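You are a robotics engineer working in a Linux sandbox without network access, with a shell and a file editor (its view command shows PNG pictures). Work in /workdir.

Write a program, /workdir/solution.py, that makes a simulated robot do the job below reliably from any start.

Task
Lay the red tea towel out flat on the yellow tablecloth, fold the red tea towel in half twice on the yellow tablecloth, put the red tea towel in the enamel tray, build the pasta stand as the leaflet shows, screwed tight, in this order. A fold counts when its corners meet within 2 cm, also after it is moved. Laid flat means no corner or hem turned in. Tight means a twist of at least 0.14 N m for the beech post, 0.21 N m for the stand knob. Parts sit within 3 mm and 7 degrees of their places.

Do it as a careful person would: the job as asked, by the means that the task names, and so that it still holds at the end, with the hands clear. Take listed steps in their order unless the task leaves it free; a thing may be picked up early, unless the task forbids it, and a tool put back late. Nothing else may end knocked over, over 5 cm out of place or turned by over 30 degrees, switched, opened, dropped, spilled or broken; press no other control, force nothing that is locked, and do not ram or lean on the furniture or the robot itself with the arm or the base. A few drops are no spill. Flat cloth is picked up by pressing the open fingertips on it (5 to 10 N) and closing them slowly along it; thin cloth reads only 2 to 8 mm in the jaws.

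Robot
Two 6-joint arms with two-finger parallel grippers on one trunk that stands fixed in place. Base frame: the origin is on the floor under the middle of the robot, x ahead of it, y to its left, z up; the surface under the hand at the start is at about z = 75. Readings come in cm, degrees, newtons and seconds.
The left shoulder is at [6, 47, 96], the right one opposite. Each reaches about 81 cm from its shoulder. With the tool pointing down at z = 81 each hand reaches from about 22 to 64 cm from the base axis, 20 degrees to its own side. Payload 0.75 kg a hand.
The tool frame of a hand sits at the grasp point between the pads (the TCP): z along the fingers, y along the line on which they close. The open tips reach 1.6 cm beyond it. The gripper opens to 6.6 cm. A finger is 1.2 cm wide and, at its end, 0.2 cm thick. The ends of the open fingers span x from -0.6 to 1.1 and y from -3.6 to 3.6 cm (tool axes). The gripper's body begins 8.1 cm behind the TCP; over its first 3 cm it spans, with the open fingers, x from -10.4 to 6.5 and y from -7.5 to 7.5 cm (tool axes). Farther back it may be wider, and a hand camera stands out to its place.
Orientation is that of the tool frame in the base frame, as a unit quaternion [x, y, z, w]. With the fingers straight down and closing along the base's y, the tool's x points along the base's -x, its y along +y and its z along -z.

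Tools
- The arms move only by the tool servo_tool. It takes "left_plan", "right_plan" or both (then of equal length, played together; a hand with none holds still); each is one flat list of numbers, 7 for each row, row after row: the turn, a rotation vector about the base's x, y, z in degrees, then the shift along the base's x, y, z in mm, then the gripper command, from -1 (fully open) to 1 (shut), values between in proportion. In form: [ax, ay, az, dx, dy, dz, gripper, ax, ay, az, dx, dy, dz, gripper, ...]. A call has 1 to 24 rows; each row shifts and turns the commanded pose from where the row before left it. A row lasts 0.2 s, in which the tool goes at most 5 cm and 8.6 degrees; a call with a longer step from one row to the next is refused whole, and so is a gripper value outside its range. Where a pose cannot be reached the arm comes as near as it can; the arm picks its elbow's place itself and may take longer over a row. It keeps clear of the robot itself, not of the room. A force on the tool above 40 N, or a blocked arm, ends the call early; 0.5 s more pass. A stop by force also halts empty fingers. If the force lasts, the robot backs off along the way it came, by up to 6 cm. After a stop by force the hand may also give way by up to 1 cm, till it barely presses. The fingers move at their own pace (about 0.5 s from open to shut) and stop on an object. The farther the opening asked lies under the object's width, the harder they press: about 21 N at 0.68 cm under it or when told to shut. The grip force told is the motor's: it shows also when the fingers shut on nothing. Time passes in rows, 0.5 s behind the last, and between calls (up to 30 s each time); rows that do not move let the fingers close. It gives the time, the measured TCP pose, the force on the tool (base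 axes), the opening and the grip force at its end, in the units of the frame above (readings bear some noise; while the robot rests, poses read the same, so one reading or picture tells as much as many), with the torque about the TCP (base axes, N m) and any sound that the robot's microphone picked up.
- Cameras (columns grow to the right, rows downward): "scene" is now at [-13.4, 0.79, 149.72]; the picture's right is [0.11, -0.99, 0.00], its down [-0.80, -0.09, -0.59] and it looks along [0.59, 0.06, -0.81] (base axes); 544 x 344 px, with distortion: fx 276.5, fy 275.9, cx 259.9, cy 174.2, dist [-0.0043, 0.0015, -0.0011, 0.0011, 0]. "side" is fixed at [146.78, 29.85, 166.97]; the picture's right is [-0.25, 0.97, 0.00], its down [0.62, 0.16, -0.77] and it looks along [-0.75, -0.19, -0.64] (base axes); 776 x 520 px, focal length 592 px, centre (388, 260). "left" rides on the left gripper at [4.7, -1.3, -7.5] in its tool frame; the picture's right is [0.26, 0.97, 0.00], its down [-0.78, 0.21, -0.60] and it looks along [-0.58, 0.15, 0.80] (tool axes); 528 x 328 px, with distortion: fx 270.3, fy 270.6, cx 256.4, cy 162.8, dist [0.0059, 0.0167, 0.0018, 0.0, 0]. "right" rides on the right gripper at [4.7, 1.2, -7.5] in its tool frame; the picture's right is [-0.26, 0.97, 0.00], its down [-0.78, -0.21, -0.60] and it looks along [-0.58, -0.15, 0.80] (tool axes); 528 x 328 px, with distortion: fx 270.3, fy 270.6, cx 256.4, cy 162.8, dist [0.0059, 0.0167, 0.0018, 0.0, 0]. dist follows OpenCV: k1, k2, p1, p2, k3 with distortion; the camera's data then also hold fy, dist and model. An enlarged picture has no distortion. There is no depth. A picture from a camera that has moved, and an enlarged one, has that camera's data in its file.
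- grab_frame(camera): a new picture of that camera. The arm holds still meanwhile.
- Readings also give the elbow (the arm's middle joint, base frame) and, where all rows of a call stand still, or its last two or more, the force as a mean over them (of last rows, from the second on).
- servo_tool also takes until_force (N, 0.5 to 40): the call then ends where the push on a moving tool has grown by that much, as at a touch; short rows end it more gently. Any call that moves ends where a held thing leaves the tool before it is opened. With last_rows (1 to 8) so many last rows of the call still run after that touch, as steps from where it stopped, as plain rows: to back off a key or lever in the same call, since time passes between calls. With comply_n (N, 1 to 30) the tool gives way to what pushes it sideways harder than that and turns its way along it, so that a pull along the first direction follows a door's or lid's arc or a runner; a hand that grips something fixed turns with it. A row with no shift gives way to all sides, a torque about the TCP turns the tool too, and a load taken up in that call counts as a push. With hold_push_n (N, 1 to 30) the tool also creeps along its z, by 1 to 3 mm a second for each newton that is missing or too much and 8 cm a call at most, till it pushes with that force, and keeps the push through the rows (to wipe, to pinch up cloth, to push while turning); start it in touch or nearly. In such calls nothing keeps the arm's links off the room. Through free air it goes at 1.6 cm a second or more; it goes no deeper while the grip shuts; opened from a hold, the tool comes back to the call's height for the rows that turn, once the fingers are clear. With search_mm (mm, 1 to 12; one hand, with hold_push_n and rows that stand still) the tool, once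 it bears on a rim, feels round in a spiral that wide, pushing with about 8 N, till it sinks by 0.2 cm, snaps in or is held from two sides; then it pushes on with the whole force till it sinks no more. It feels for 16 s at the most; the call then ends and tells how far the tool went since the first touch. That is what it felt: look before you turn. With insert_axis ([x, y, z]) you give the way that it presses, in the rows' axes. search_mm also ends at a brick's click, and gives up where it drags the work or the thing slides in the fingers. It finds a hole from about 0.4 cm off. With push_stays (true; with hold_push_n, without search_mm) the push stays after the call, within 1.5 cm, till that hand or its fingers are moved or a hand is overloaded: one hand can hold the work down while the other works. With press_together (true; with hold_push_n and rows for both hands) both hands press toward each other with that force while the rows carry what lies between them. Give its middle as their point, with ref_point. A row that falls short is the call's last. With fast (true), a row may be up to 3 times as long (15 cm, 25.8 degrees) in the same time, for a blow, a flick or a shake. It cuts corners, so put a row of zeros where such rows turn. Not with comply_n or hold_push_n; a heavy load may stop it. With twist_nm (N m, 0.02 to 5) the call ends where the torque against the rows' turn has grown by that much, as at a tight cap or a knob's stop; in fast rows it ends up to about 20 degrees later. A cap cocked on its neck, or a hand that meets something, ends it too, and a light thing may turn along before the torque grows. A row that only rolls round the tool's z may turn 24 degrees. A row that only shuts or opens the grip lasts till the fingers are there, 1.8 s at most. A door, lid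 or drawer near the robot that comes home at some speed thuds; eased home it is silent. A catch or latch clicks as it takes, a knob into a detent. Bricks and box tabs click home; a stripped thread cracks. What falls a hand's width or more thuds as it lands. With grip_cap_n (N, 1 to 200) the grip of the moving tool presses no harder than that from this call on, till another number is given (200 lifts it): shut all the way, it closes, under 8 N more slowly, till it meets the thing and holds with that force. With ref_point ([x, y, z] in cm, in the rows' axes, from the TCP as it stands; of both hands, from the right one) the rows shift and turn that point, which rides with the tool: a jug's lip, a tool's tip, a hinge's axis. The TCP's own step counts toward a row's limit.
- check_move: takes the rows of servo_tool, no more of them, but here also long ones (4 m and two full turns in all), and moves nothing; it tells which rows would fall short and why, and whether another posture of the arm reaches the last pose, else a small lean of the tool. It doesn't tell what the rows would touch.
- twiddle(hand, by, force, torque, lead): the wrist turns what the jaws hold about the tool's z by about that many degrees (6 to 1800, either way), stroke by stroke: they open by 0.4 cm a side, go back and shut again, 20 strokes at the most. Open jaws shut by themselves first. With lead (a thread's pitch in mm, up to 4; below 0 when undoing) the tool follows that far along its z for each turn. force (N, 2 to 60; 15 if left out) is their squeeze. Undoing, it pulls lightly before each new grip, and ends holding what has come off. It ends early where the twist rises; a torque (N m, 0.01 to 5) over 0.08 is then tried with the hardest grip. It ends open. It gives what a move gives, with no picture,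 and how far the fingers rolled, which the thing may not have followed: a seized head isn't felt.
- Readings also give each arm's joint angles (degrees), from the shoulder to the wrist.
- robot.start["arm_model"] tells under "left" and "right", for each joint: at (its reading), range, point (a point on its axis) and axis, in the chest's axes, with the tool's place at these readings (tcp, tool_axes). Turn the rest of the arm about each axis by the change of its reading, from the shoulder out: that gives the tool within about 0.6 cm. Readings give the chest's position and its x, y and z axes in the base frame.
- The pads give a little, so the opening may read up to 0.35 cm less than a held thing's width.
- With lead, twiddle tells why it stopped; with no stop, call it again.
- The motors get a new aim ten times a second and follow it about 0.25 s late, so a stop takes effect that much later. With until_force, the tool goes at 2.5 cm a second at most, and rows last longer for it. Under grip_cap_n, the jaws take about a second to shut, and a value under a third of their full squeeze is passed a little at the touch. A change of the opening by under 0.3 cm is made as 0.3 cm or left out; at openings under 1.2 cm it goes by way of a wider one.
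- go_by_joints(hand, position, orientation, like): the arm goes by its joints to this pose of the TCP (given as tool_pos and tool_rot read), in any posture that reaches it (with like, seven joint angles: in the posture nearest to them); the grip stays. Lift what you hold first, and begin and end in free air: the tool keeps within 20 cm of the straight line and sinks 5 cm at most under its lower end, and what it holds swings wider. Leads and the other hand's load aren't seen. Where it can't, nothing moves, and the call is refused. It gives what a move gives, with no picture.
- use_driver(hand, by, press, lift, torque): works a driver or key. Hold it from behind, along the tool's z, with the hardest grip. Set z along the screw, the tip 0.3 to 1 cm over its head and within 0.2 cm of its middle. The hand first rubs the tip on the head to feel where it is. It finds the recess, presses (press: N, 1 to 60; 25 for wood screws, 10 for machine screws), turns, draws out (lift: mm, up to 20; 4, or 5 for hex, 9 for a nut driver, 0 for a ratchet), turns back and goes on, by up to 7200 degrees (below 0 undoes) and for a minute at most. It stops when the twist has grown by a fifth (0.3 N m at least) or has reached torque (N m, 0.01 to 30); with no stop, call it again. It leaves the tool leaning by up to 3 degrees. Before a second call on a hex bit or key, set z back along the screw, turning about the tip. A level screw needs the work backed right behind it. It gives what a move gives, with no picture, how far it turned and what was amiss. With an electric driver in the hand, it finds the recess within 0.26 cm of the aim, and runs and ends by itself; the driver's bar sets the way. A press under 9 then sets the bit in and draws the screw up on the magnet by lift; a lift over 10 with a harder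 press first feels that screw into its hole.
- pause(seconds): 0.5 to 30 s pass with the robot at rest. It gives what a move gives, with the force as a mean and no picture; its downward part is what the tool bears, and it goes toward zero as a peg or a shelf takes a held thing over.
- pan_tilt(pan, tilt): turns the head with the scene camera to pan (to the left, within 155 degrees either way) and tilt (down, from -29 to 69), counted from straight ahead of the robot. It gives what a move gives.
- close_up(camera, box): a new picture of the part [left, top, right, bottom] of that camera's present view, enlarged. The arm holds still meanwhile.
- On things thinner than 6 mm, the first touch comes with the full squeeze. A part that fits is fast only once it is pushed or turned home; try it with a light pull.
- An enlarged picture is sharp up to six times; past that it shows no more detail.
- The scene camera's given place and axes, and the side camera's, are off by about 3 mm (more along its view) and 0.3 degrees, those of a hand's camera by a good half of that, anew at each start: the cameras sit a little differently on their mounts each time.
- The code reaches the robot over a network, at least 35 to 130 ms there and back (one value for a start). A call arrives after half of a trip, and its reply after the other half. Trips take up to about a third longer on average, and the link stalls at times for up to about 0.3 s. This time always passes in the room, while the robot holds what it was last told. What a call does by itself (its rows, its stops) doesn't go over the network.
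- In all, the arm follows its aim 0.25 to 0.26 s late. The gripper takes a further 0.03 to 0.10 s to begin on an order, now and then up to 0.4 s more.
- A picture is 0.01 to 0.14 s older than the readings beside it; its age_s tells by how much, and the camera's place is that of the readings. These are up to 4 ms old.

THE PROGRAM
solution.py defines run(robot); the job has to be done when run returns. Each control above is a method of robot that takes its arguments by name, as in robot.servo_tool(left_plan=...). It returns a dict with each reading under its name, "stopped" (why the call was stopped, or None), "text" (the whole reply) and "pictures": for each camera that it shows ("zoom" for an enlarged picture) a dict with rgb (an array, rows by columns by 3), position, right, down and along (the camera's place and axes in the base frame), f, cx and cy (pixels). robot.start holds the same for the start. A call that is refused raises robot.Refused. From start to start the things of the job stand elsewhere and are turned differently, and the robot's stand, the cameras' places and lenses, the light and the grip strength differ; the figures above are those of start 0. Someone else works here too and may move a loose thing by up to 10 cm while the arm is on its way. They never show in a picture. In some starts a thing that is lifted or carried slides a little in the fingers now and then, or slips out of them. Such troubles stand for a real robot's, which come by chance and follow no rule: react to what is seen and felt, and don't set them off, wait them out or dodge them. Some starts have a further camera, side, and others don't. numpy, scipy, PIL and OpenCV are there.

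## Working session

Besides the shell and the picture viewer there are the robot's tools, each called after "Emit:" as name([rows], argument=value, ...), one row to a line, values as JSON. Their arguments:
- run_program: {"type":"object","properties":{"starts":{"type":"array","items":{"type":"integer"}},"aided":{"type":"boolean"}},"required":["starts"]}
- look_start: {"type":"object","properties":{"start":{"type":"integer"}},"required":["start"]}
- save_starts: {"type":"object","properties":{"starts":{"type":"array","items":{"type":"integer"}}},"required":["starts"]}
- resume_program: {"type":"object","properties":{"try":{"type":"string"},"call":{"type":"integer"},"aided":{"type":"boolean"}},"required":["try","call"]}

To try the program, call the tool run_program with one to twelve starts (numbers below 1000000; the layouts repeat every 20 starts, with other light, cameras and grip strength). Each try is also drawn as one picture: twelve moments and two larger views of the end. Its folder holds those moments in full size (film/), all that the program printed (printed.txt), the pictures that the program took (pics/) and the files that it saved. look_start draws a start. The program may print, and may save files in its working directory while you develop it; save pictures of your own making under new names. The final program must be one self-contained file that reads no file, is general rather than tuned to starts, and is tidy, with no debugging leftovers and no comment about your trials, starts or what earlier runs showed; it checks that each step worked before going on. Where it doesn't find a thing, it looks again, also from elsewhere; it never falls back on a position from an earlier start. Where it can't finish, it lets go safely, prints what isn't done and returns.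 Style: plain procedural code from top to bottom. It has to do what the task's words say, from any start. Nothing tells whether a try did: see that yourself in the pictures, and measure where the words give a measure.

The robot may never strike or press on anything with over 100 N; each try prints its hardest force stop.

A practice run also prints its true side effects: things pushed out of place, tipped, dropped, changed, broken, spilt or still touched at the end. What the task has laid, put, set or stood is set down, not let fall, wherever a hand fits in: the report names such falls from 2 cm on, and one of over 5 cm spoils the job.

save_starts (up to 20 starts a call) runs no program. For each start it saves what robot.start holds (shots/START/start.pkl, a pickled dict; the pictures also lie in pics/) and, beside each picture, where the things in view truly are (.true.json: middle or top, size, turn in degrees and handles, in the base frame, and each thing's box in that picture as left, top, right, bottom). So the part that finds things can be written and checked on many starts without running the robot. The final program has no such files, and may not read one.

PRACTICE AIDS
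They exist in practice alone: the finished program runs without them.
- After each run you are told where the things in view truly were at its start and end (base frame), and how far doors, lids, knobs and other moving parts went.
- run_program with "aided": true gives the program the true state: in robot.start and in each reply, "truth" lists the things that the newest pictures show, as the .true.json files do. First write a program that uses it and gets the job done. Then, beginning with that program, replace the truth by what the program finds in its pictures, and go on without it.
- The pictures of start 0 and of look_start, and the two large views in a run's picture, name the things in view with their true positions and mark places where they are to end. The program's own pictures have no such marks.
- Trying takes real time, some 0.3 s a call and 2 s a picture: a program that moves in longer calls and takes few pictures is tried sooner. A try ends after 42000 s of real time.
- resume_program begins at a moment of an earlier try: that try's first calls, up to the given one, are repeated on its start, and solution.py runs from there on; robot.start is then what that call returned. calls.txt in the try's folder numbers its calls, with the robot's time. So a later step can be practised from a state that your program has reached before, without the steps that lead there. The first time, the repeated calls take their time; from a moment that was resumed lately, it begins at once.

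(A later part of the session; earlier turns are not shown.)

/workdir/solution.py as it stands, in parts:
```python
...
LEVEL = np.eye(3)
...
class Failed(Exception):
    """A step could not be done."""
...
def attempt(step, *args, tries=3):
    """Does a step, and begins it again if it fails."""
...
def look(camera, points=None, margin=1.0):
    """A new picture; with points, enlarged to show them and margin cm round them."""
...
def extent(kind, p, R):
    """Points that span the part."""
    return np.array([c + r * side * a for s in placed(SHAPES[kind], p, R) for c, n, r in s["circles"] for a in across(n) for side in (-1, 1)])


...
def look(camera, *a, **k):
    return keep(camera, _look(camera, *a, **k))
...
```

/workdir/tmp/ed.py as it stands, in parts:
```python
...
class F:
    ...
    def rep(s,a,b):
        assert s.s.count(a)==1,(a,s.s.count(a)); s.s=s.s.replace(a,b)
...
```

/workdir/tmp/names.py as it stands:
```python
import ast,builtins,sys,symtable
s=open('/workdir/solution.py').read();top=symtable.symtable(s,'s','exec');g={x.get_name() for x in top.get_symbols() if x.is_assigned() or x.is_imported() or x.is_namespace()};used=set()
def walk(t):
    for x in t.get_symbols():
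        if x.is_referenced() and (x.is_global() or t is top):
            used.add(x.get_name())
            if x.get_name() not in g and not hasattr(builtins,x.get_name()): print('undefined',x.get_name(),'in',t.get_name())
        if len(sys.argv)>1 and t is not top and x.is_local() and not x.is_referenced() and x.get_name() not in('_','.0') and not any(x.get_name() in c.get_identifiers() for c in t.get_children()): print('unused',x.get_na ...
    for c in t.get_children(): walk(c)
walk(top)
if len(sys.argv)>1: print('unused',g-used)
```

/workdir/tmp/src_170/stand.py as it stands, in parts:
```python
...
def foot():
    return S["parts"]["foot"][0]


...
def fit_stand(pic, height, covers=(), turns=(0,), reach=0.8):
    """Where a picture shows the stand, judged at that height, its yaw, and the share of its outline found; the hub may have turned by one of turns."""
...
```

```bash
cd /workdir && cp -r src tmp/src_171 && python3 build.py && wc solution.py && sed -n 1,520p solution.py
```

```text
2711 lines
  2711  18515 131417 solution.py
import cv2
import numpy as np
from scipy import fft
from scipy.optimize import least_squares
from scipy.spatial import ConvexHull
from scipy.spatial.transform import Rotation

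# Lengths are in cm and angles in degrees, in the base frame as the scene camera sees it.
HANDS = ("left", "right")
JOINTS = [0, 1, 3, 4, 5, 6]
UP = np.array([0.0, 0.0, 1.0])
ORIGIN = np.zeros(3)
LEVEL = np.eye(3)
TABLE = 75.0
OPEN = 6.6
TIP = 1.6
REACH = 59.5  # from the shoulder to the wrist
PLAY = np.array([0.13, 1.05, 0.36, 0.1, 0.14, 0.12])  # how far each joint trails its aim by friction
SAG = np.array([0, 1.0, 0, 0, 0, 0])  # how far each joint hangs under its aim
STIFFNESS = np.array([3.0, 10.0, 10.0, 0.7, 2.0, 0.7])  # of the joints, in N cm per square degree

S = {}  # what is known of the robot and the things


class Failed(Exception):
    """A step could not be done."""


def need(done, what):
    if not done:
        raise Failed(what)


def attempt(step, *args, tries=3):
    """Does a step, and begins it again if it fails."""
    for failures in range(tries):
        S["failures"] = failures
        try:
            return step(*args)
        except Failed as problem:
            if failures == tries - 1:
                raise
            print(f"Trying again: {problem}.")


# ---------------------------------------------------------------- geometry

def vec(*a):
    return np.array(a, float)


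def unit(v):
    v = np.asarray(v, float)
    return v / (np.linalg.norm(v, axis=-1, keepdims=True) + 1e-12)


def norm(v):
    return float(np.linalg.norm(v))


def rot(v):
    """Rotation matrix of a rotation vector."""
    return cv2.Rodrigues(np.radians(np.asarray(v, float)))[0]


def rotvec(R):
    return Rotation.from_matrix(R).as_rotvec(degrees=True)


def turn_onto(a, b):
    """The smallest rotation that takes the direction a to b."""
    normal = np.cross(unit(a), unit(b))
    return rot(unit(normal) * angle(a, b))


def angle(a, b):
    return float(np.degrees(np.arccos(np.clip(unit(a) @ unit(b), -1, 1))))


def heading(yaw):
    return vec(np.cos(np.radians(yaw)), np.sin(np.radians(yaw)), 0)


def bearing(v):
    return float(np.degrees(np.arctan2(v[1], v[0])))


def wrap(a, period=360):
    return (a + period / 2) % period - period / 2


def at_height(p, z):
    return vec(p[0], p[1], z)


def apart(a, b):
    """Level distance."""
    return float(np.hypot(a[0] - b[0], a[1] - b[1]))


def tool(yaw, lean=0.0):
    """Fingers down, the hand camera looking toward yaw, the fingers leaning that way by lean."""
    return rot(yaw * UP) @ rot((0, -lean, 0)) @ np.diag([-1.0, 1.0, -1.0])


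# ---------------------------------------------------------------- arm model

def forward(hand, q):
    """Tool position, tool axes and Jacobian at the joint angles q, as the motors tell them."""
    m = S["model"][hand]
    R, t = LEVEL, ORIGIN
    axes, points = [], []
    for a, c, d in zip(m["axis"], m["point"], q - m["at"]):
        axes.append(R @ a)
        points.append(R @ c + t)
        turn = rot(a * d)
        R, t = R @ turn, t + R @ (c - turn @ c)
    p, axes = R @ m["tcp"] + t, np.array(axes)
    return p, R @ m["axes"], np.vstack([np.radians(np.cross(axes, p - np.array(points))).T, axes.T])


def actual(hand, q, errors=None):
    """The same for the real arm: errors holds its joint offsets, its base's shift and tilt, and its sag."""
    e = S["errors"][hand] if errors is None else errors
    upper, fore, wrist = np.sin(np.radians([q[1] + 11, q[1] + q[2], q[1] + q[2] + q[4]]))
    p, R, J = forward(hand, q + e[:6] + vec(0, e[11] * (upper + fore - 1.4) / 2, e[12] * (fore - 1), 0, e[13] * wrist, 0))
    tilt, pivot = rot((e[9], e[10], 0)), S["model"][hand]["point"][1]
    return tilt @ (p - pivot) + pivot + e[6:9], tilt @ R, J


def shoulder(hand):
    return S["model"][hand]["point"][1] + S["errors"][hand][6:9]


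def inverse(hand, p, R, q, model=actual, stiff=0.3):
    """Joint angles near q for a tool pose, and whether they reach it."""
    low, high = S["model"][hand]["range"].T
    weight = vec(1, 1, 1, stiff, stiff, stiff)
    q = np.array(q, float)
    for _ in range(40):
        p0, R0, J = model(hand, q)
        e = np.r_[p - p0, rotvec(R @ R0.T)] * weight
        if norm(e) < 0.002:
            break
        J = J * weight[:, None]
        step = np.linalg.solve(J.T @ J + 1e-4 * np.eye(6), J.T @ e)
        q = np.clip(q + step * min(1, 20 / (abs(step).max() + 1e-9)), low + 3, high - 3)
    return q, norm(e) < 0.05


def posture(hand, p, R):
    """Joint angles with the elbow up and the wrist bent down for a tool pose, or None."""
    m = S["model"][hand]
    way = bearing(p - 20 * R[:, 2] - shoulder(hand))
    base = m["at"][0] + wrap(way - bearing(m["point"][4] - m["point"][1])) * np.sign(m["axis"][0][2])
    seeds = [vec(base, 25, 70, 0, 70, roll) for roll in range(-150, 151, 30)]
    q, reached = inverse(hand, p, R, min(seeds, key=lambda s: norm(rotvec(forward(hand, s)[1] @ R.T))))
    return q if reached and q[2] > 24 and q[4] > 12 and abs(q[3]) < 110 else None


def setup(robot):
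    start = robot.start
    S.clear()
    S.update(robot=robot, model={}, errors={}, mount={}, lens={}, q={}, slack={}, grip={}, opening={}, force={}, sights={}, held={},
             built=[], filled=[], strays=set(), misled={}, failures=0)
    origin, axes = vec(*start["chest position"]), np.array(start["chest axes"], float).T
    for hand in HANDS:
        m = start["arm_model"][hand]
        S["model"][hand] = dict(
            at=vec(*m["at"])[JOINTS], range=np.array(m["range"])[JOINTS],
            point=np.array(m["point"])[JOINTS] @ axes.T + origin, axis=unit(np.array(m["axis"])[JOINTS] @ axes.T),
            tcp=axes @ m["tcp"] + origin, axes=Rotation.from_matrix(axes @ np.array(m["tool_axes"]).T).as_matrix())
        S["errors"][hand], S["slack"][hand], S["sights"][hand] = np.zeros(14), np.zeros(6), []
        S["grip"][hand] = start[hand + "_opening"]
    note(start)
    S["aim"] = {hand: forward(hand, S["q"][hand])[1] for hand in HANDS}


def note(reply):
    """Keeps the readings of a reply; the joint angles are sharpened by the finer tool readings."""
    for hand in HANDS:
        if hand + "_tool_pos" in reply:
            q = vec(*reply[hand + "_joint angles"])[JOINTS]
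            p, R, J = forward(hand, q)
            e = np.r_[reply[hand + "_tool_pos"] - p, rotvec(Rotation.from_quat(reply[hand + "_tool_rot"]).as_matrix() @ R.T)]
            weight = vec(5, 5, 5, 1, 1, 1)
            J = J * weight[:, None]
            S["q"][hand] = q + np.linalg.solve(J.T @ J + np.eye(6), J.T @ (e * weight))
            S["opening"][hand] = reply[hand + "_opening"]
            S["force"][hand] = vec(*reply.get(hand + "_mean force", reply[hand + "_contact_force"]))
            S["reply"] = reply
    return reply


def track(reply, args):
    """Follows how the tools are told to stand; a stop sets the aim of both arms to where they are."""
    for hand in HANDS:
        for turn in np.reshape(args.get(hand + "_plan", []), (-1, 7))[:, :3]:
            S["aim"][hand] = rot(turn) @ S["aim"][hand]
        if reply.get("stopped"):
            S["aim"][hand], S["slack"][hand] = forward(hand, S["q"][hand])[1], np.zeros(6)
    return reply


def call(name, **args):
    try:
        return track(note(getattr(S["robot"], name)(**args)), args)
    except S["robot"].Refused as problem:
        raise Failed(f"the robot refused a call ({problem})") from problem


def pose(hand):
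    return actual(hand, S["q"][hand])[:2]


# ---------------------------------------------------------------- moving

def row(a, b, opening, share=1.0):
    """A row of servo_tool that goes that share of the way from the aim a to the aim b."""
    turn, shift = rotvec(b[1] @ a[1].T), 10 * (b[0] - a[0])
    return [float(v) for v in (*turn * share, *shift * share, np.clip(1 - 2 * opening / OPEN, -1, 1))]


def still(openings):
    """Rows in which only the fingers move."""
    return sum((row((ORIGIN, LEVEL), (ORIGIN, LEVEL), opening) for opening in openings), [])


def go_to(hand, q):
    """Takes the arm to these joint angles by its joints; after this it is known exactly how the tool is aimed."""
    p, R, _ = forward(hand, q - SAG)
    call("go_by_joints", hand=hand, position=p.tolist(), orientation=Rotation.from_matrix(R).as_quat().tolist(), like=np.insert(q, 2, 0).tolist())
    S["aim"][hand], S["slack"][hand] = R, np.zeros(6)


def follow(ways, openings=None, rest=1, free=True, **options):
    """Takes the arms along ways, {hand: [joint angles, ...]}, in step, leading each joint by its friction.

    With free false, what an arm falls short of its way is remembered as the push that it keeps up.
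    """
    S["grip"].update(openings or {})
    targets, runs, plans, size = {}, {}, {hand: [] for hand in ways}, 3 if options.get("fast") else 1
    for hand, way in ways.items():
        q, slack, run = S["q"][hand], S["slack"][hand], np.zeros(6)
        targets[hand] = [q + slack]
        for k, step in enumerate(way):
            slack = np.clip(np.clip(slack, -PLAY, PLAY) + PLAY * (step - q) / 0.03, -PLAY, PLAY)
            targets[hand] += [q + slack] * (k == 0) + [step + slack]
            q, run = step, run * (run * (step - q) >= 0) + step - q
        runs[hand] = run
    aims = {hand: [forward(hand, q) for q in qs] for hand, qs in targets.items()}
    if all(abs(qs[1] - qs[0]).max() < 0.5 for qs in targets.values()):
        aims = {hand: poses[:1] + poses[2:] for hand, poses in aims.items()}
    for k in range(1, min(map(len, aims.values()))):
        whole = [row(poses[k - 1], poses[k], 0) for poses in aims.values()]
        n = int(max(max(norm(r[:3]) / 8.4, norm(r[3:6]) / 49) for r in whole) / size) + 1
        for hand, poses in aims.items():
            plans[hand] += row(poses[k - 1], poses[k], S["grip"][hand], 1 / n) * n
    plans = {hand + "_plan": rows + still([S["grip"][hand]] * rest) for hand, rows in plans.items()}
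    for first in range(0, min(map(len, plans.values())), 24 * 7):
        reply = call("servo_tool", **{name: rows[first:first + 24 * 7] for name, rows in plans.items()}, **options)
        if reply["stopped"]:
            break
    for hand, run in runs.items():
        slack = targets[hand][-1] - S["q"][hand]
        followed = (abs(run) > 0.7) | ((S["q"][hand] - ways[hand][-1] + run) * np.sign(run) > 0.1) & (abs(run) > 0.03)
        if not reply["stopped"]:
            S["slack"][hand] = np.where(followed, PLAY * np.sign(run), np.clip(slack, -PLAY, PLAY)) if free else slack
        if S["q"][hand][2] < 17:  # a straight elbow might go on to bend the wrong way
            go_to(hand, ways[hand][-1] + max(32 - ways[hand][-1][2], 0) * vec(0, -0.5, 1, 0, -0.5, 0))
    return reply


def lines(paths, step=3.0, within=0.7):
    """Joint angles along straight lines from where the tools are through their poses, {hand: [(p, R), ...]}, in step."""
    paths = {hand: [pose(hand), *poses] for hand, poses in paths.items()}
    ways = {hand: [S["q"][hand]] for hand in paths}
    for leg in range(1, min(map(len, paths.values()))):
        legs = {hand: (*path[leg - 1], path[leg][0] - path[leg - 1][0], rotvec(path[leg][1] @ path[leg - 1][1].T)) for hand, path in paths.items()}
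        n = int(max(max(norm(by) / step, norm(turn) / min(max(7.5, 1.6 * step), 4 * step)) for _, _, by, turn in legs.values())) + 1
        for hand, (p, R, by, turn) in legs.items():
            for k in range(1, n + 1):
                q, reached = inverse(hand, p + by * k / n, rot(turn * k / n) @ R, ways[hand][-1])
                if not reached and norm(actual(hand, q)[0] - p - by * k / n) > within:
                    raise Failed(f"the {hand} arm does not reach {np.round(p + by).tolist()}")
                ways[hand].append(q)
    return {hand: way[1:] for hand, way in ways.items()}


def carry(paths, step=2.5, least=0.08, within=0.7, **options):
    """Takes what the hands hold along their paths, and tells whether they still hold it."""
    ways = lines(paths, step, within)
    for _ in range(4):
        stopped = follow(ways, **options)["stopped"]
        if not stopped or min(S["opening"][hand] for hand in ways) < least:
            break
        done = int(np.argmin(sum(np.linalg.norm(np.array(way) - S["q"][hand], axis=1) for hand, way in ways.items())))
        ways = {hand: way[min(done + 1, len(way) - 1):] for hand, way in ways.items()}
    return min(S["opening"][hand] for hand in ways) >= least


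def straight(hand, poses, step=3.0):
    return lines({hand: poses}, step)[hand]


def move(hand, p, R=None, step=3.0, opening=None, **options):
    R = pose(hand)[1] if R is None else R
    return follow({hand: straight(hand, [(np.array(p, float), R)], step)}, None if opening is None else {hand: opening}, **options)


def shift(hand, by, **options):
    return move(hand, pose(hand)[0] + by, **options)


def drawn_in(hand, p, R, spare=1.0):
    """The point p, drawn level toward the shoulder as far as it takes to reach it."""
    arm = p - 20 * R[:, 2] - shoulder(hand)
    room = np.sqrt((REACH - spare) ** 2 - arm[2] ** 2)
    return p - at_height(arm, 0) * max(0, 1 - room / apart(arm, ORIGIN))


def outward(hand, p):
    return bearing(p - shoulder(hand))


def leaning(hand, point, R, toward, spare=2.0, grip_point=ORIGIN):
    """The tool pose with grip_point (tool axes) at point, leaning from R toward a heading as far as the reach asks."""
    for lean in range(0, 80, 2):
        axes = rot(lean * heading(toward - 90)) @ R
        if norm(point - axes @ (grip_point + 20 * UP) - shoulder(hand)) < REACH - spare:
            break
    return point - axes @ grip_point, axes


def column(hand, q, height, step):
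    """Joint angles that take the tool straight up from where it is at q to height."""
    p, R, _ = actual(hand, q)
    way = [q]
    for z in np.linspace(p[2], height, int(max(height - p[2], 0) / step + 0.9) + 1)[1:]:
        way.append(inverse(hand, drawn_in(hand, at_height(p, z), R), R, way[-1])[0])
    return way


def route(hand, p, R, height, step):
    """Joint angles that take the tool up to height, across by the joints, and down to the pose."""
    goal = posture(hand, np.array(p, float), R)
    if goal is None:
        raise Failed(f"the {hand} arm does not reach {np.round(p).tolist()}")
    way, down = column(hand, S["q"][hand], height, step), column(hand, goal, height, step)[::-1]
    q0, a, b = way[-1], actual(hand, way[-1])[0], actual(hand, down[0])[0]
    n = int(max(1.2 * norm(b - a) / step, abs(down[0] - q0).max() / (2 * step))) + 1
    for k in range(1, n + 1):
        q = q0 + (down[0] - q0) * k / n
        here, axes, _ = actual(hand, q)
        way.append(inverse(hand, at_height(here, max(here[2], a[2] + (b[2] - a[2]) * k / n)), axes, q)[0])
    return way[1:] + down[1:]


def together(ways, openings=None, **options):
    """Follows ways of unequal length."""
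    n = max(map(len, ways.values()))
    return follow({hand: way + way[-1:] * (n - len(way)) for hand, way in ways.items()}, openings, **options)


def travel(goals, height=0.0, step=4.5, opening=None, **options):
    """Takes the tools through free air, at height or above, to their poses, {hand: (p, R)}."""
    openings = None if opening is None else dict.fromkeys(goals, opening)
    reply = together({hand: route(hand, p, R, height, step) for hand, (p, R) in goals.items()}, openings, **options)
    need(not reply["stopped"], "an arm was stopped on its way")


def rise(hands, height, step=4.0, **options):
    return together({hand: column(hand, S["q"][hand], height, step) for hand in hands}, **options)


def settle(hand, p, R, within=0.06, point=ORIGIN, tries=6, along=ORIGIN):
    """Brings the tool, and most exactly its point (tool axes), to the pose against the joints' friction; errors along matter less."""
    scale = LEVEL - 0.75 * np.outer(along, along)
    for _ in range(tries):
        here, axes, J = actual(hand, S["q"][hand])
        off, turned = p + R @ point - here - axes @ point, rotvec(R @ axes.T)
        if norm(scale @ off) < within and norm(turned) < 0.6 + 3 * within:
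            return True
        if norm(off) > 0.8 or norm(turned) > 2:
            move(hand, p, R, step=0.8)
            continue
        J = np.vstack([scale @ (J[:3] + np.radians(np.cross(J[3:].T, axes @ point)).T), 0.06 * J[3:]])
        wanted, best = np.r_[scale @ off, 0.06 * turned], None
        for choice in range(1, 64):
            used = np.array([choice >> j & 1 for j in range(6)], bool)
            step = np.zeros(6)
            step[used] = np.linalg.lstsq(J[:, used], wanted, rcond=None)[0]
            doubt = 0.04 + np.maximum(0.14 - abs(step), 0) + 0.08 * abs(np.sign(step) * PLAY - S["slack"][hand])
            cost = norm(J @ step - wanted) ** 2 + norm(doubt * used * np.linalg.norm(J, axis=0)) ** 2
            if best is None or cost < best[0]:
                best = cost, step
        follow({hand: [S["q"][hand] + best[1]]})
    return False


def reach(goals, within=0.4, step=3.0, **options):
    """Moves straight to the poses, {hand: (p, R)}, and moves on if the soft joints leave a tool short of its pose."""
    for _ in range(3):
        reply = follow(lines({hand: [goal] for hand, goal in goals.items()}, step), **options)
        goals = {hand: goal for hand, goal in goals.items() if norm(pose(hand)[0] - goal[0]) > within}
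        if reply["stopped"] or not goals:
            break
    return reply


def pushed(hand, way):
    """Notes that the joints are loaded by a push of the tool along way."""
    torque = actual(hand, S["q"][hand])[2][:3].T @ unit(way)
    S["slack"][hand] = PLAY * np.clip(torque / 0.1, -1, 1)


def bias(hand, push):
    """Takes the lead out of the joints and sets their aims so that the tool pushes with that force where it is."""
    q = S["q"][hand]
    aim = q + actual(hand, q)[2][:3].T @ push / STIFFNESS
    rows = row(forward(hand, q + S["slack"][hand]), forward(hand, aim), S["grip"][hand])
    if not call("servo_tool", **{hand + "_plan": rows})["stopped"]:
        S["slack"][hand] = aim - S["q"][hand]


def grip(hand, opening, **options):
    """Moves only the fingers, and returns the opening that they reach."""
    S["grip"][hand] = opening
    call("servo_tool", **{hand + "_plan": still([opening] * 2)}, **options)
    return S["opening"][hand]


# ---------------------------------------------------------------- pictures

def prepared(picture):
    pic = dict(picture)
    pic["eye"] = np.array(pic["position"], float)
    pic["axes"] = Rotation.from_matrix(np.array([pic["right"], pic["down"], pic["along"]], float).T).as_matrix()
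    pic["size"] = vec(*pic["rgb"].shape[1::-1])
    return pic


def project(pic, points):
    """Pixel places (whole numbers are pixel middles) of points in the base frame."""
    c = (np.asarray(points, float) - pic["eye"]) @ pic["axes"]
    depth = np.maximum(c[..., 2], 0.5)
    x, y = c[..., 0] / depth, c[..., 1] / depth
    if pic.get("dist") is not None:
        k1, k2, p1, p2, k3 = pic["dist"]
        r2 = np.minimum(x * x + y * y, 4)
        s = 1 + r2 * (k1 + r2 * (k2 + r2 * k3))
        x, y = x * s + 2 * p1 * x * y + p2 * (r2 + 2 * x * x), y * s + p1 * (r2 + 2 * y * y) + 2 * p2 * x * y
    return np.stack([pic["cx"] - 0.5 + pic["f"] * x, pic["cy"] - 0.5 + pic.get("fy", pic["f"]) * y], -1)


def rays(pic, pixels):
    pixels = np.asarray(pixels, float)
    K = np.array([[pic["f"], 0, pic["cx"] - 0.5], [0, pic.get("fy", pic["f"]), pic["cy"] - 0.5], [0, 0, 1]])
    dist = np.array(pic["dist"], float) if pic.get("dist") is not None else None
    xy = cv2.undistortPoints(pixels.reshape(-1, 1, 2), K, dist).reshape(pixels.shape)
    return unit(np.concatenate([xy, np.ones_like(xy[..., :1])], -1) @ pic["axes"].T)


def on_level(pic, pixels, z):
    """Where the lines of sight through pixels meet the height z."""
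    d = rays(pic, pixels)
    return pic["eye"] + d * ((z - pic["eye"][2]) / d[..., 2:])


def sample(image, pixels):
    shape = pixels.shape[:-1]
    flat = pixels.reshape(shape[0], -1, 2).astype(np.float32)
    out = cv2.remap(image, flat[..., 0], flat[..., 1], cv2.INTER_LINEAR, borderMode=cv2.BORDER_REPLICATE)
    return out.reshape(shape + image.shape[2:])


def inside(pic, pixels, margin=0):
    return ((pixels >= margin) & (pixels <= pic["size"] - 1 - margin)).all(-1)


# ---------------------------------------------------------------- shapes and their edges

def across(axis):
    """Two unit vectors at right angles to axis and to each other."""
    u = unit(np.cross(axis, np.eye(3)[np.argmin(abs(axis))]))
    return u, np.cross(axis, u)


def drum(a, b, radius, rims=(1, 1), sides=True):
    """A cylinder from a to b; rims tells which of its ends show as edges."""
    a, b = np.array(a, float), np.array(b, float)
    axis = unit(b - a)
    u, v = across(axis)
    angles = np.arange(16) * np.pi / 8
    normals = np.vstack([np.outer(np.cos(angles), u) + np.outer(np.sin(angles), v), axis, -axis])
    offsets = normals @ a + np.r_[np.full(16, radius * 0.97), norm(b - a), 0]
    return dict(circles=[(c, axis, radius) for c, shown in zip((a, b), rims) if shown],
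                tubes=[(a, b, radius)] if sides else [], hull=(normals, offsets))


def ring(centre, axis, radius):
    return dict(circles=[(np.array(centre, float), np.array(axis, float), radius)])


def octagon(radius, low, high):
    """An upright eight-sided block; radius goes to the middle of its faces."""
    corners = np.array([heading(22.5 + 45 * k) for k in range(8)]) * radius / np.cos(np.pi / 8)
    lines = [(corners[k] + z * UP, corners[k - 1] + z * UP) for k in range(8) for z in (low, high)]
    lines += [(c + low * UP, c + high * UP) for c in corners]
    normals = np.array([heading(45 * k) for k in range(8)] + [UP, -UP])
    return dict(lines=lines, hull=(normals, np.r_[np.full(8, radius), high, -low]))


def block(corners):
    """The convex body round the corners; it only hides things."""
    faces = np.unique(ConvexHull(corners).equations.round(6), axis=0)
    return dict(hull=(faces[:, :3], -faces[:, 3]))


def placed(shapes, p, R):
```

```bash
cd /workdir && grep -n -i -E "\b(log|hs|tw|sv|sz|errs|peek|checkpoint)\(|truth|open\(|imwrite|pickle|START|trial|run [0-9]|TODO|debug" solution.py | head -20; python3 tmp/names.py | grep undefined | grep -v 'in top'; python3 - <<'E'
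import ast,re
s=open('solution.py').read()
t=ast.parse(s)
names=[n.name for n in t.body if isinstance(n,ast.FunctionDef)]
consts=[x.id for n in t.body if isinstance(n,ast.Assign) for tt in n.targets for x in ast.walk(tt) if isinstance(x,ast.Name)]
used={}
for n in ast.walk(t):
    if isinstance(n,ast.Name) and isinstance(n.ctx,ast.Load): used[n.id]=1
print('unused',[n for n in names+consts if n not in used])
import collections
print('dups',[k for k,v in collections.Counter(names).items() if v>1])
# unused locals
for f in t.body:
    if isinstance(f,ast.FunctionDef):
        st={x.id for x in ast.walk(f) if isinstance(x,ast.Name) and isinstance(x.ctx,ast.Store)}
        ld={x.id for x in ast.walk(f) if isinstance(x,ast.Name) and isinstance(x.ctx,ast.Load)}
        u=[x for x in st-ld if x!='_']
        a=[x.arg for x in f.args.args if x.arg not in ld]
        if u or a: print(f.name,u,a)
E
grep -n "#" solution.py | grep -v "# -----" | cut -c1-220; diff <(cat tmp/solution_166.py) solution.py | head -150
```

```text
162:    start = robot.start
166:    origin, axes = vec(*start["chest position"]), np.array(start["chest axes"], float).T
168:        m = start["arm_model"][hand]
174:        S["grip"][hand] = start[hand + "_opening"]
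175:    note(start)
699:def mount_cameras(start):
702:        pic = prepared(start["pictures"][hand])
707:    S["lens"]["scene"] = prepared(start["pictures"]["scene"])
1047:    r, g, b = np.log(cv2.GaussianBlur(rgb.astype(np.float32) + 6, (0, 0), 0.7)).transpose(2, 0, 1)
1267:        start = max(S["opening"][hand] for hand in drifts)
1268:        openings = [start, *np.arange(start - 0.55, 1.2, -0.55), 0]
1269:        plans = {hand: [row((ORIGIN, LEVEL), ((a - max(b, 0.6) + 2 * lead * (a == start)) * drift, LEVEL), max(b, 1.25 * gentle))
1513:    held, yaw, start = tips("left"), yaw_of("left"), on_table(-1, 1) + by
1514:    up = [(held, 3, yaw), (0.8 * held + 0.2 * start, 25, yaw), (0.4 * held + 0.6 * start, 46, 90), (start, 46, 90)]
1515:    for way in (up, [(start + run * heading(24), 46 - 0.9 * run, 100) for run in (23, 47)]):
1568:    start = corners[1:3].mean(0) - 1.5 * np.cross(unit(corners[2] - corners[1]), UP)
1569:    stroke([start, start + np.clip(by, 2, 12) * heading(0)])
1628:    for start in np.linspace(np.linspace(inner[0], inner[1], 17), np.linspace(inner[3], inner[2], 17), 25).reshape(-1, 3):
1629:        end, arm = goal + rot(turn * UP) @ (start - corners[1]), start - middle
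1630:        off = np.radians(wrap(bearing(end - start) - bearing(arm)))
unused []
dups []
move_foot ['yaw'] []
8:# Lengths are in cm and angles in degrees, in the base frame as the scene camera sees it.
17:REACH = 59.5  # from the shoulder to the wrist
18:PLAY = np.array([0.13, 1.05, 0.36, 0.1, 0.14, 0.12])  # how far each joint trails its aim by friction
19:SAG = np.array([0, 1.0, 0, 0, 0, 0])  # how far each joint hangs under its aim
20:STIFFNESS = np.array([3.0, 10.0, 10.0, 0.7, 2.0, 0.7])  # of the joints, in N cm per square degree
22:S = {}  # what is known of the robot and the things
269:        if S["q"][hand][2] < 17:  # a straight elbow might go on to bend the wrong way
795:FACE = 2.95  # from the middle of the hub to its faces
796:# Each part has its own z along its axis, and its origin at its lower end (a rod: in its middle).
805:BEYOND = dict(post=stack((-4, -0.3, 1.1, (0, 0)), (20.3, 24, 1.1, (0, 0))),  # where the sides of a long part must have ended
807:SPOTS = dict(  # points on each part whose colour tells it from other things
811:CLEAR = dict(foot=0.62, hub=0.55, washer=0.72, knob=0.68, post=0.66, rod=0.72)  # the share of its outline that a part has to show
812:USUAL = dict(foot=0.9, hub=0.9, washer=1.7, knob=0.9, post=2.7, rod=2.1)  # height of the origin over the table as the kit is laid out
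991:HEAD = 8, 50  # pan and tilt from which the scene camera sees the whole work area
1186:INSET = 1.6  # how far from its ends an edge is held
1190:CREEP = 0.25  # how far the upper half creeps away from the open side when the folded towel is moved
1192:DIAGONAL = 36.5  # the angle between the towel's length and its diagonal
1193:PINNED = 5.2  # how far from its corners the folded towel is pressed to slide it
1194:PASSES = 3  # how often the towel's steps are begun at the most
1195:SQUEEZE = 10  # N; a harder grip snags the cloth
1493:    short[2] -= np.clip(70 * (shown - 0.905), 0, 1.7)  # the left side's far end is seen less surely than the area
1605:            hem = TOWEL[1] - sides_of(towel["corners"])[3]  # a hem that lies turned under falls out only if the hand takes hold beside it
1611:        if not is_flat(towel) and (towel["corners"][2] - towel["corners"][1])[1] > TOWEL[1] - 3:  # what lies turned in at the near end falls out over the edge
1997:WIDTH = dict(foot=0.8, post=2.2, hub=2 * FACE, washer=2.6, knob=3.0, rod=1.0)  # between the fingers
1998:BOARD = 0.9  # the height of the board on which the kit is laid out
2046:                share -= 0.15 * (kind == "rod" and not right_colour(pic, kind, seen, axes))  # its shadow has the same outline
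2061:    back = unit(UP * (kind_of(name) == "rod") - 2 * R[:, 2])  # the rods lie so near the robot that the hand has to come more steeply
2174:ENTRY = dict(post=3.4, hub=24.35, washer=25.9, knob=25.9)  # the height over the table at which a part meets what it goes on
2175:SEAT = dict(post=2.2, hub=22.2, washer=24.4, knob=24.8)  # and the height at which it ends
2176:TIGHT = dict(post=0.14, knob=0.21)  # N m
2177:THREAD = 0.55  # how much higher a threaded part stands before it is turned
2179:ROD, SOCKET, DROOP = 7.25, 1.63, 1.7  # half the length of a rod, how deep it goes into the hub, and how far it then hangs
2180:SLANT = 43  # how far the fingers lean that hold a rod
2223:        if not holds("left") or S["held"]["left"][0] == "stand" and S["failures"] > 1:  # the stand may lean on the hand
2384:        past = 0.25 * (heading(outward("right", p)) - UP * (p[2] > TABLE + BOARD + 0.4)) * (name == "washer")  # slanted fingers hold it only past its middle
2558:        if abs(depth) < 0.2 and norm(off) > 0.125:  # it would meet the rim
2560:        by_wrist = rot(2.3 * ((kept - off) @ side) * UP) @ axis  # the wrist steers more finely than the shoulder
2647:    S["spare"], S["handy"] = foot(), S["parts"]["hub"][0]  # places on the board that come free
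1189a1190
> CREEP = 0.25  # how far the upper half creeps away from the open side when the folded towel is moved
1293c1294
<         follow(lines({hand: path}, 0.6), {hand: 2.2}, hold_push_n=3, insert_axis=[0, 0, -1], push_stays=True)
---
>         follow(lines({hand: path}, 0.6, 2.5), {hand: 2.2}, hold_push_n=3, insert_axis=[0, 0, -1], push_stays=True)
1491,1492c1492,1495
<     short = np.tile(TOWEL, 2) - sides_of(towel["corners"])
<     return lies_along(towel) and max(towel["cut"].max() - 1.3, short.max() - 2.2) < leeway and area_in(towel["outline"]) > 0.9 * np.prod(TOWEL)
---
>     short, shown = np.tile(TOWEL, 2) - sides_of(towel["corners"]), area_in(towel["outline"]) / np.prod(TOWEL)
>     short[2] -= np.clip(70 * (shown - 0.905), 0, 1.7)  # the left side's far end is seen less surely than the area
>     blunt = towel["cut"].max() - np.clip(25 * (shown - 0.94), 0, 0.45)
>     return lies_along(towel) and max(blunt - 1.3, short.max() - 2.2) < leeway and shown > 0.9
1601c1604,1606
<             take_edge(bring_near(), 4.2 if S["shakes"] == 3 else 2.2)
---
>             towel = bring_near()
>             hem = TOWEL[1] - sides_of(towel["corners"])[3]  # a hem that lies turned under falls out only if the hand takes hold beside it
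>             take_edge(towel, 4.2 if 3.6 < hem < 6.5 or S["shakes"] == 3 and hem > 2 else 2.2)
1606c1611
<         if not lies_along(towel) and (towel["corners"][2] - towel["corners"][1])[1] > TOWEL[1] - 3:  # a corner that lies folded far in falls out over the edge
---
>         if not is_flat(towel) and (towel["corners"][2] - towel["corners"][1])[1] > TOWEL[1] - 3:  # what lies turned in at the near end falls out over the edge
1718c1723
< def swing_over(span, inset, length, tilt, spare, within, beyond=0.0):
---
> def swing_over(near, span, inset, length, tilt, spare, within, nearest, beyond=0.0):
1720a1726
>     The hands land no nearer to the end than nearest.
1724d1729
<     near = near_corners()
1727a1733
>     widest = length / 2 - vec(*nearest)
1736,1737c1742,1743
<         wider = np.clip(length / 2 - (both_tips() - pair) @ u + np.minimum(excess, np.maximum(0.6, excess - 0.6)), length / 2 - 7.5, length / 2 - 2)
<         even = (excess > -0.55) & (excess < within)
---
>         wider = np.clip(length / 2 - (both_tips() - pair) @ u + np.minimum(excess, np.maximum(0.6, excess - 0.6)), length / 2 - 7.5, widest)
>         even = (excess > -0.55) & ((excess < within) | (radii == widest))
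1743c1749
<         swing(pair, length, vec(max(wider[0] + beyond, length / 2 - 5), radii[1] - 0.1), tilt, inward)
---
>         swing(pair, length, np.maximum((wider[0] + beyond, radii[1] - 0.1), length / 2 - vec(5, 5.65)), tilt, inward)
1770c1776
< def measured(*size, within=2.5):
---
> def measured(*size, within):
1783c1789
<     measured(length, width)
---
>     measured(length, width, within=5)
1785c1791
<     swing_over(span - 0.4, inset + 0.3, length, -20, SPARE[1], (0.45, 0.25))
---
>     swing_over(near_corners(), span - 0.4, inset + 0.3, length, -20, SPARE[1], (0.45, 0.25), (2, 3.4))
1792c1798,1799
<     swing_over(*take_far_edge(push_out(length), length, 2), length, 9, SPARE[2], (0.55, 0.5), 0.65)
---
>     span, inset = take_far_edge(push_out(length), length, 2)
>     swing_over(near_corners(), span, inset - CREEP, length, 9, SPARE[2], (0.55, 0.5), (2, 4.85), 0.65)
2565,2567c2572,2574
<     """The right hand takes a rod by its back end with slanted fingers; a stray one in whatever way keeps the hand clear of the robot and the stand."""
<     p, R = S["parts"][name]
<     back = np.random.uniform(1.5, 3.5) if name in S["strays"] else np.clip(p[0] - shoulder("right")[0] - 26.7, 2.2, 3.5)
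---
>     """The right hand takes a rod by its back end with slanted fingers; a stray one in a way that keeps clear of the robot, the stand and the rods' rests."""
>     (p, R), stray = S["parts"][name], name in S["strays"]
>     backs = np.random.uniform(1.2, 3.5, 3) if stray else [np.clip(p[0] - shoulder("right")[0] - 26.7, 2.2, 3.5)]
2569a2577
>         back = max(backs, key=lambda by: min([3.5] + [apart(p - by * heading(yaw + turn), rest) for rest in S["rests"]]))
2571,2572c2579,2580
<         body = at + axes @ vec(6, 0, -9)
<         if name not in S["strays"] or body[0] > shoulder("right")[0] + 15 and apart(at - 15 * axes[:, 2], foot()) > 19 and posture("right", at, axes) is not None:
---
>         clear = (at + axes @ vec(6, 0, -9))[0] > shoulder("right")[0] + 15 and apart(at - 15 * axes[:, 2], foot()) > 19
>         if not stray or clear and posture("right", at + 1.5 * heading(outward("right", p)), axes) is not None:
2639a2648
>     S["rests"] = [p + along * R[:, 2] for name, (p, R) in S["parts"].items() if kind_of(name) == "rod" for along in (-5.5, 5.5)]
```

```bash
cd /workdir && grep -n "def move_foot" -A22 solution.py; sed -n 2568,2711p solution.py
```

```text
2326:def move_foot():
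2327-    """Lifts the foot by its stud to the building site; the arm rises only as it draws the load nearer."""
2328-    site = S["site"]
2329-    take("left", "foot", lambda p, R: leaning("left", p + 2.35 * R[:, 2], tool(outward("left", p)), outward("left", p), 4.5, FINGERTIP), 3)
2330-    (p, R), toward = pose("left"), unit(at_height(site - pose("left")[0], 0))
2331-    turned = rot(wrap(outward("left", site) - outward("left", p)) * UP) @ R
2332-    path = [(p + 2.3 * UP + 0.3 * toward, R), (p + 3.7 * UP + 3 * toward, R), holding_at("left", site + 4.2 * UP, turned)]
2333-    need(carry({"left": path}, 1.3, 0.3), "the foot has slipped")
2334-    if set_down("left", site, turned) > 0.25:
2335-        S["site"] = site + 2.5 * heading(90)
2336-        raise Failed("the foot rests on the board's edge")
2337-    p, yaw, share = fit_stand(look("scene", extent("foot", foot(), LEVEL), 3), 2, reach=2)
2338-    if share < 0.45 or apart(p, site) > 3:
2339-        del S["parts"]["foot"]
2340-        raise Failed("the foot is not at its place")
2341-    place_stand(p, 0)
2342-
2343-
2344-def fetch_post():
2345-    """The right hand picks the post up by its lower half and passes its top to the left hand."""
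2346-    if not holds("right"):
2347-        take("right", "post", lambda p, R: leaning("right", p + 7.5 * R[:, 2], tool(bearing(R[:, 2])), bearing(R[:, 2]) + 90, 1.5, 0.5 * UP), 3.7)
2348-        S["cradle"] = pose("right")
    return p - back * R[:, 2] - axes @ (vec(0.35 + lean / 170, 0, 1.25) if low else vec(0.3, 0, 0.9)), axes


def take_rod(name):
    """The right hand takes a rod by its back end with slanted fingers; a stray one in a way that keeps clear of the robot, the stand and the rods' rests."""
    (p, R), stray = S["parts"][name], name in S["strays"]
    backs = np.random.uniform(1.2, 3.5, 3) if stray else [np.clip(p[0] - shoulder("right")[0] - 26.7, 2.2, 3.5)]
    yaw = wrap(bearing(R[:, 2]) - outward("right", p), 180) + outward("right", p)
    for lean, turn in ((lean, turn) for lean in (SLANT, 20, 0) for turn in (0, 180)):
        back = max(backs, key=lambda by: min([3.5] + [apart(p - by * heading(yaw + turn), rest) for rest in S["rests"]]))
        at, axes = rod_grasp(p, lying(yaw + turn), lean, back)
        clear = (at + axes @ vec(6, 0, -9))[0] > shoulder("right")[0] + 15 and apart(at - 15 * axes[:, 2], foot()) > 19
        if not stray or clear and posture("right", at + 1.5 * heading(outward("right", p)), axes) is not None:
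            S["parts"][name] = p, lying(yaw + turn)
            return take("right", name, lambda p, R: rod_grasp(p, R, lean, back), 2.8, 0.15)
    forget(name)
    raise Failed("a rod lies out of reach")


def fetch_rod(hole):
    """The right hand brings the rod that lies nearest to the stand before a hole; one that sits badly in the fingers is laid down again."""
    present(hole)
    if not holds("right"):
        rods = [name for name in S["parts"] if kind_of(name) == "rod"]
        name = min(rods, key=lambda name: (name not in S["strays"], apart(S["parts"][name][0], foot())), default="rod")
        if name not in S["parts"]:
            find(name)
        take_rod(name)
    mouth, inward = socket(hole)
    travel({"right": (mouth - (ROD + 8.4) * inward + 0.9 * UP, tool(bearing(inward), SLANT))}, TABLE + 16, 4)
    seen = see_held("right", ["scene"], (0.4, 0.1, 0.3, 0.5, 4, 0.5), (0, 8, -8, 16, -16))
    if holds("right") and not (seen and angle(held_pose("right")[1][:, 2], inward) < 16):
        shift("right", -8 * inward - 10 * UP, rest=0)
        lay_down(*rod_grasp(S["spare"] + 0.5 * UP, lying(outward("right", S["spare"]) - 28), 35), 11)
    need(holds("right"), "a rod has slipped in the fingers")


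def push_rod_home(hole, out):
    """The right hand's shut fingertips push in a rod that stands out by that much."""
    (mouth, inward), axis = socket(hole), hanging(hole)[:, 2]
    R = tool(bearing(inward), SLANT)
    end = mouth + (2 * ROD - SOCKET) * axis - R @ vec(0, 0, TIP)
    move("right", end + (out + 4) * axis, R, opening=0)
    for gap in np.linspace(out + 1.6, -0.2, 5):
        move("right", end + gap * axis, R, step=0.8, rest=0)
    shift("right", 4 * UP - 5 * inward, step=2, rest=0)


def insert_rod(hole):
    """The right hand slides a rod into a hole of the hub, which the left hand holds."""
    fetch_rod(hole)
    mouth, inward = socket(hole)
    try:
        for gap in (3.4, 1.9):
            aim_rod(mouth - gap * inward, inward, step=1.2)
            gauge("right", ("scene", "left"), mouth - 3 * inward, 7, (0.3, 0.3, 0.3, 1.5, 1.5, 1.5))
            mouth, inward = socket(hole)
        need(feed_rod(mouth, inward), "a rod does not go into the hub")
    except Failed:
        for by, step in ((-3 * inward, 1), (-14 * inward + 3 * UP, 3)):
            shift("right", by, step=step, rest=0)
        raise
    del S["held"]["right"]
    grip("right", 2.0)
    grip("right", 3.5)
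    shift("right", 4.5 * UP - 7 * inward, step=2, rest=0)
    for _ in range(3):
        clear, out = (values[hole] for values in see_rods())
        need(clear > 0, "a rod has not stayed in the hub")
        if out < 0.2:
            break
        push_rod_home(hole, out)
    S["filled"].append(hole)
    note_rods()


def build_stand():
    for name in {"foot", "hub"} - set(S["parts"]):
        find(name)
    S["spare"], S["handy"] = foot(), S["parts"]["hub"][0]  # places on the board that come free
    S["rests"] = [p + along * R[:, 2] for name, (p, R) in S["parts"].items() if kind_of(name) == "rod" for along in (-5.5, 5.5)]
    park()
    S["site"] = building_site()
    attempt(move_foot, tries=5)
    attempt(mount, "post", tries=6)
    attempt(screw, "post", SEAT["post"] + 19.0, 5)
    release("left")
    for name in ("hub", "washer", "knob"):
        attempt(mount, name, tries=8)
    attempt(screw, "knob", SEAT["knob"] + 3.25, 10)
    attempt(insert_rods, tries=2)


def insert_rods():
    if not S["filled"]:
        spot_stand(HOLES)
        first = outward("right", S["site"]) + 170
        place_stand(foot(), first + (stand_yaw() - first) % 45)
    for hole in (0, 2, 4, 6, 7, 1, 3, 5):
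        if hole not in S["filled"]:
            attempt(insert_rod, hole, tries=10)
    release("left")
    park(height=TABLE + 31)
    S["filled"] = list(np.flatnonzero(see_rods()[0] > -0.5))
    note_rods()
    need(len(S["filled"]) == 8, "a rod is missing")


# ---------------------------------------------------------------- the job

def get_ready():
    """Finds the stand's parts, and learns from looking at them where each arm truly is."""
    mount_cameras(S["robot"].start)
    survey()
    for hand in HANDS:
        calibrate(hand, VIEWS[hand])
        park(hand)


def give_up():
    """Sets down what the hands hold, and takes them clear."""
    for hand in HANDS:
        try:
            if S["grip"][hand] < S["opening"][hand] - 0.08 and tips(hand)[2] > TABLE + 2 and S["held"].get(hand, [""])[0] != "stand":
                shift(hand, (TABLE + 2 - tips(hand)[2]) * UP, until_force=12)
            let_go(hand, width=OPEN)
            park(hand, height=min(pose(hand)[0][2] + 6, TABLE + 40))
        except Failed as problem:
            print(f"The {hand} hand stays where it is: {problem}.")


def run(robot):
    setup(robot)
    steps = {get_ready: "finding the things", tidy_towel: "laying the towel flat, folding it twice and putting it in the tray", build_stand: "building the pasta stand"}
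    for step, what in list(steps.items()):
        try:
            step()
            del steps[step]
        except Failed as problem:
            print(f"Gave up {what}, because {problem}.")
            give_up()
        if get_ready in steps:
            break
    print(f"Not done: {'; '.join(steps.values())}." if steps else "The folded towel is in the tray and the pasta stand is built.")
```

```bash
cd /workdir && grep -n "def attempt" -A12 src/*.py | head -30; grep -n "p, yaw, share = fit_stand(look(\"scene\", extent(\"foot\"" -A2 src/*.py; grep -n "^def run" -A16 src/main.py src/job.py 2>/dev/null | head -30; cat mk.sh
```

```text
src/core.py:34:def attempt(step, *args, tries=3):
src/core.py-35-    """Does a step, and begins it again if it fails."""
src/core.py-36-    for failures in range(tries):
src/core.py-37-        S["failures"] = failures
src/core.py-38-        try:
src/core.py-39-            return step(*args)
src/core.py-40-        except Failed as problem:
src/core.py-41-            if failures == tries - 1:
src/core.py-42-                raise
src/core.py-43-            print(f"Trying again: {problem}.")
src/core.py-44-            log('AGAIN', problem)
src/core.py-45-
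src/core.py-46-
--
src/t1.py:4:def attempt(step, *a, tries=3):
src/t1.py-5-    return _attempt(step, *a, tries=1 if step is fold_and_stow else 3 if step is lay_flat else tries)
--
src/t2.py:4:def attempt(step, *a, tries=3):
src/t2.py-5-    if step is move_tray and a[0] is S.get('home'): return
src/t2.py-6-    return _attempt(step, *a, tries=1 if step is fold_and_stow else 4 if step is lay_flat else 2)
src/t2.py-7-BITE[2], LEAD[2] = [(4.5, 0.3), (5.0, 0.3), (4.5, 0.8), (4.0, 0.4)][START // 20 % 4]
src/t2.py-8-def even_up_on_table():
src/t2.py-9-    errs('F2'); pat_corners(3); c = see_towel()['corners']; views(c[3], 0)
src/t2.py-10-def even_up_in_tray():
src/t2.py-11-    c = tc(); corner = at_height(c[3], 75.4); pat(corner, heading(-45)); views(corner, 0)
src/t2.py-12-    c = tc()
src/t2.py-13-    if c[3, 0] - c[2, 0] > 1.2:
src/t2.py-14-        middle, yaw = see_tray()
src/t2.py-15-        even_up(middle - 7 * heading(yaw - 90) + 9.5 * heading(yaw) + 0.4 * UP, yaw - 90); pat(at_height(tc()[3], 75.4), heading(-45))
--
src/stand.py:355:    p, yaw, share = fit_stand(look("scene", extent("foot", foot(), LEVEL), 3), 2, reach=2)
src/stand.py-356-    if share < 0.45 or apart(p, site) > 3:
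src/stand.py-357-        del S["parts"]["foot"]
src/main.py:28:def run(robot):
src/main.py-29-    setup(robot)
src/main.py-30-    steps = {get_ready: "finding the things", tidy_towel: "laying the towel flat, folding it twice and putting it in the tray", build_stand: "building the pasta stand"}
src/main.py-31-    for step, what in list(steps.items()):
src/main.py-32-        try:
src/main.py-33-            step()
src/main.py-34-            del steps[step]
src/main.py-35-        except Failed as problem:
src/main.py-36-            log('FAILED', problem); checkpoint('failed')
src/main.py-37-            print(f"Gave up {what}, because {problem}.")
src/main.py-38-            give_up()
src/main.py-39-        if get_ready in steps:
src/main.py-40-            break
src/main.py-41-    print(f"Not done: {'; '.join(steps.values())}." if steps else "The folded towel is in the tray and the pasta stand is built.")
#!/bin/sh
# mk.sh EXP [cp]: x.py + exp
cat src/x.py src/$1.py > src/_e.py && python3 build.py _e ${2:-runs/011_start0/cp_cal.pkl}
```

```bash
cd /workdir && python3 - <<'E'
import sys
sys.path.append('tmp')
from ed import F
with F('core') as f:
    f.rep('''    """Does a step, and begins it again if it fails."""''','''    """Does a step, and begins it again if it fails or if its pictures cannot be evaluated."""''')
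    f.rep('''        except Failed as problem:
            if failures == tries - 1:
                raise
''','''        except (Failed, ValueError, IndexError, cv2.error) as problem:
            if failures == tries - 1:
                raise Failed(problem) from problem
''')
with F('stand') as f:
    f.rep('''    p, yaw, share = fit_stand(look("scene", extent("foot", foot(), LEVEL), 3), 2, reach=2)''','''    p, _, share = fit_stand(look("scene", extent("foot", foot(), LEVEL), 3), 2, reach=2)''')
with F('main') as f:
    f.rep('''            step()
''','''            attempt(step, tries=1)
''')
E
sed -n 353,364p src/stand.py; python3 build.py && python3 tmp/names.py | grep undefined | grep -v 'in top'; python3 -c "
import solution
print(solution.run)
def bad(): return [][0]
try: solution.attempt(bad, tries=2)
except solution.Failed as e: print('ok', e)
"; cp solution.py tmp/solution_172.py
```

```text
        S["site"] = site + 2.5 * heading(90)
        raise Failed("the foot rests on the board's edge")
    p, _, share = fit_stand(look("scene", extent("foot", foot(), LEVEL), 3), 2, reach=2)
    if share < 0.45 or apart(p, site) > 3:
        del S["parts"]["foot"]
        raise Failed("the foot is not at its place")
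    place_stand(p, 0)


def fetch_post():
    """The right hand picks the post up by its lower half and passes its top to the left hand."""
    if not holds("right"):
2711 lines
<function run at 0x7feb770e7240>
Trying again: list index out of range.
ok list index out of range
```

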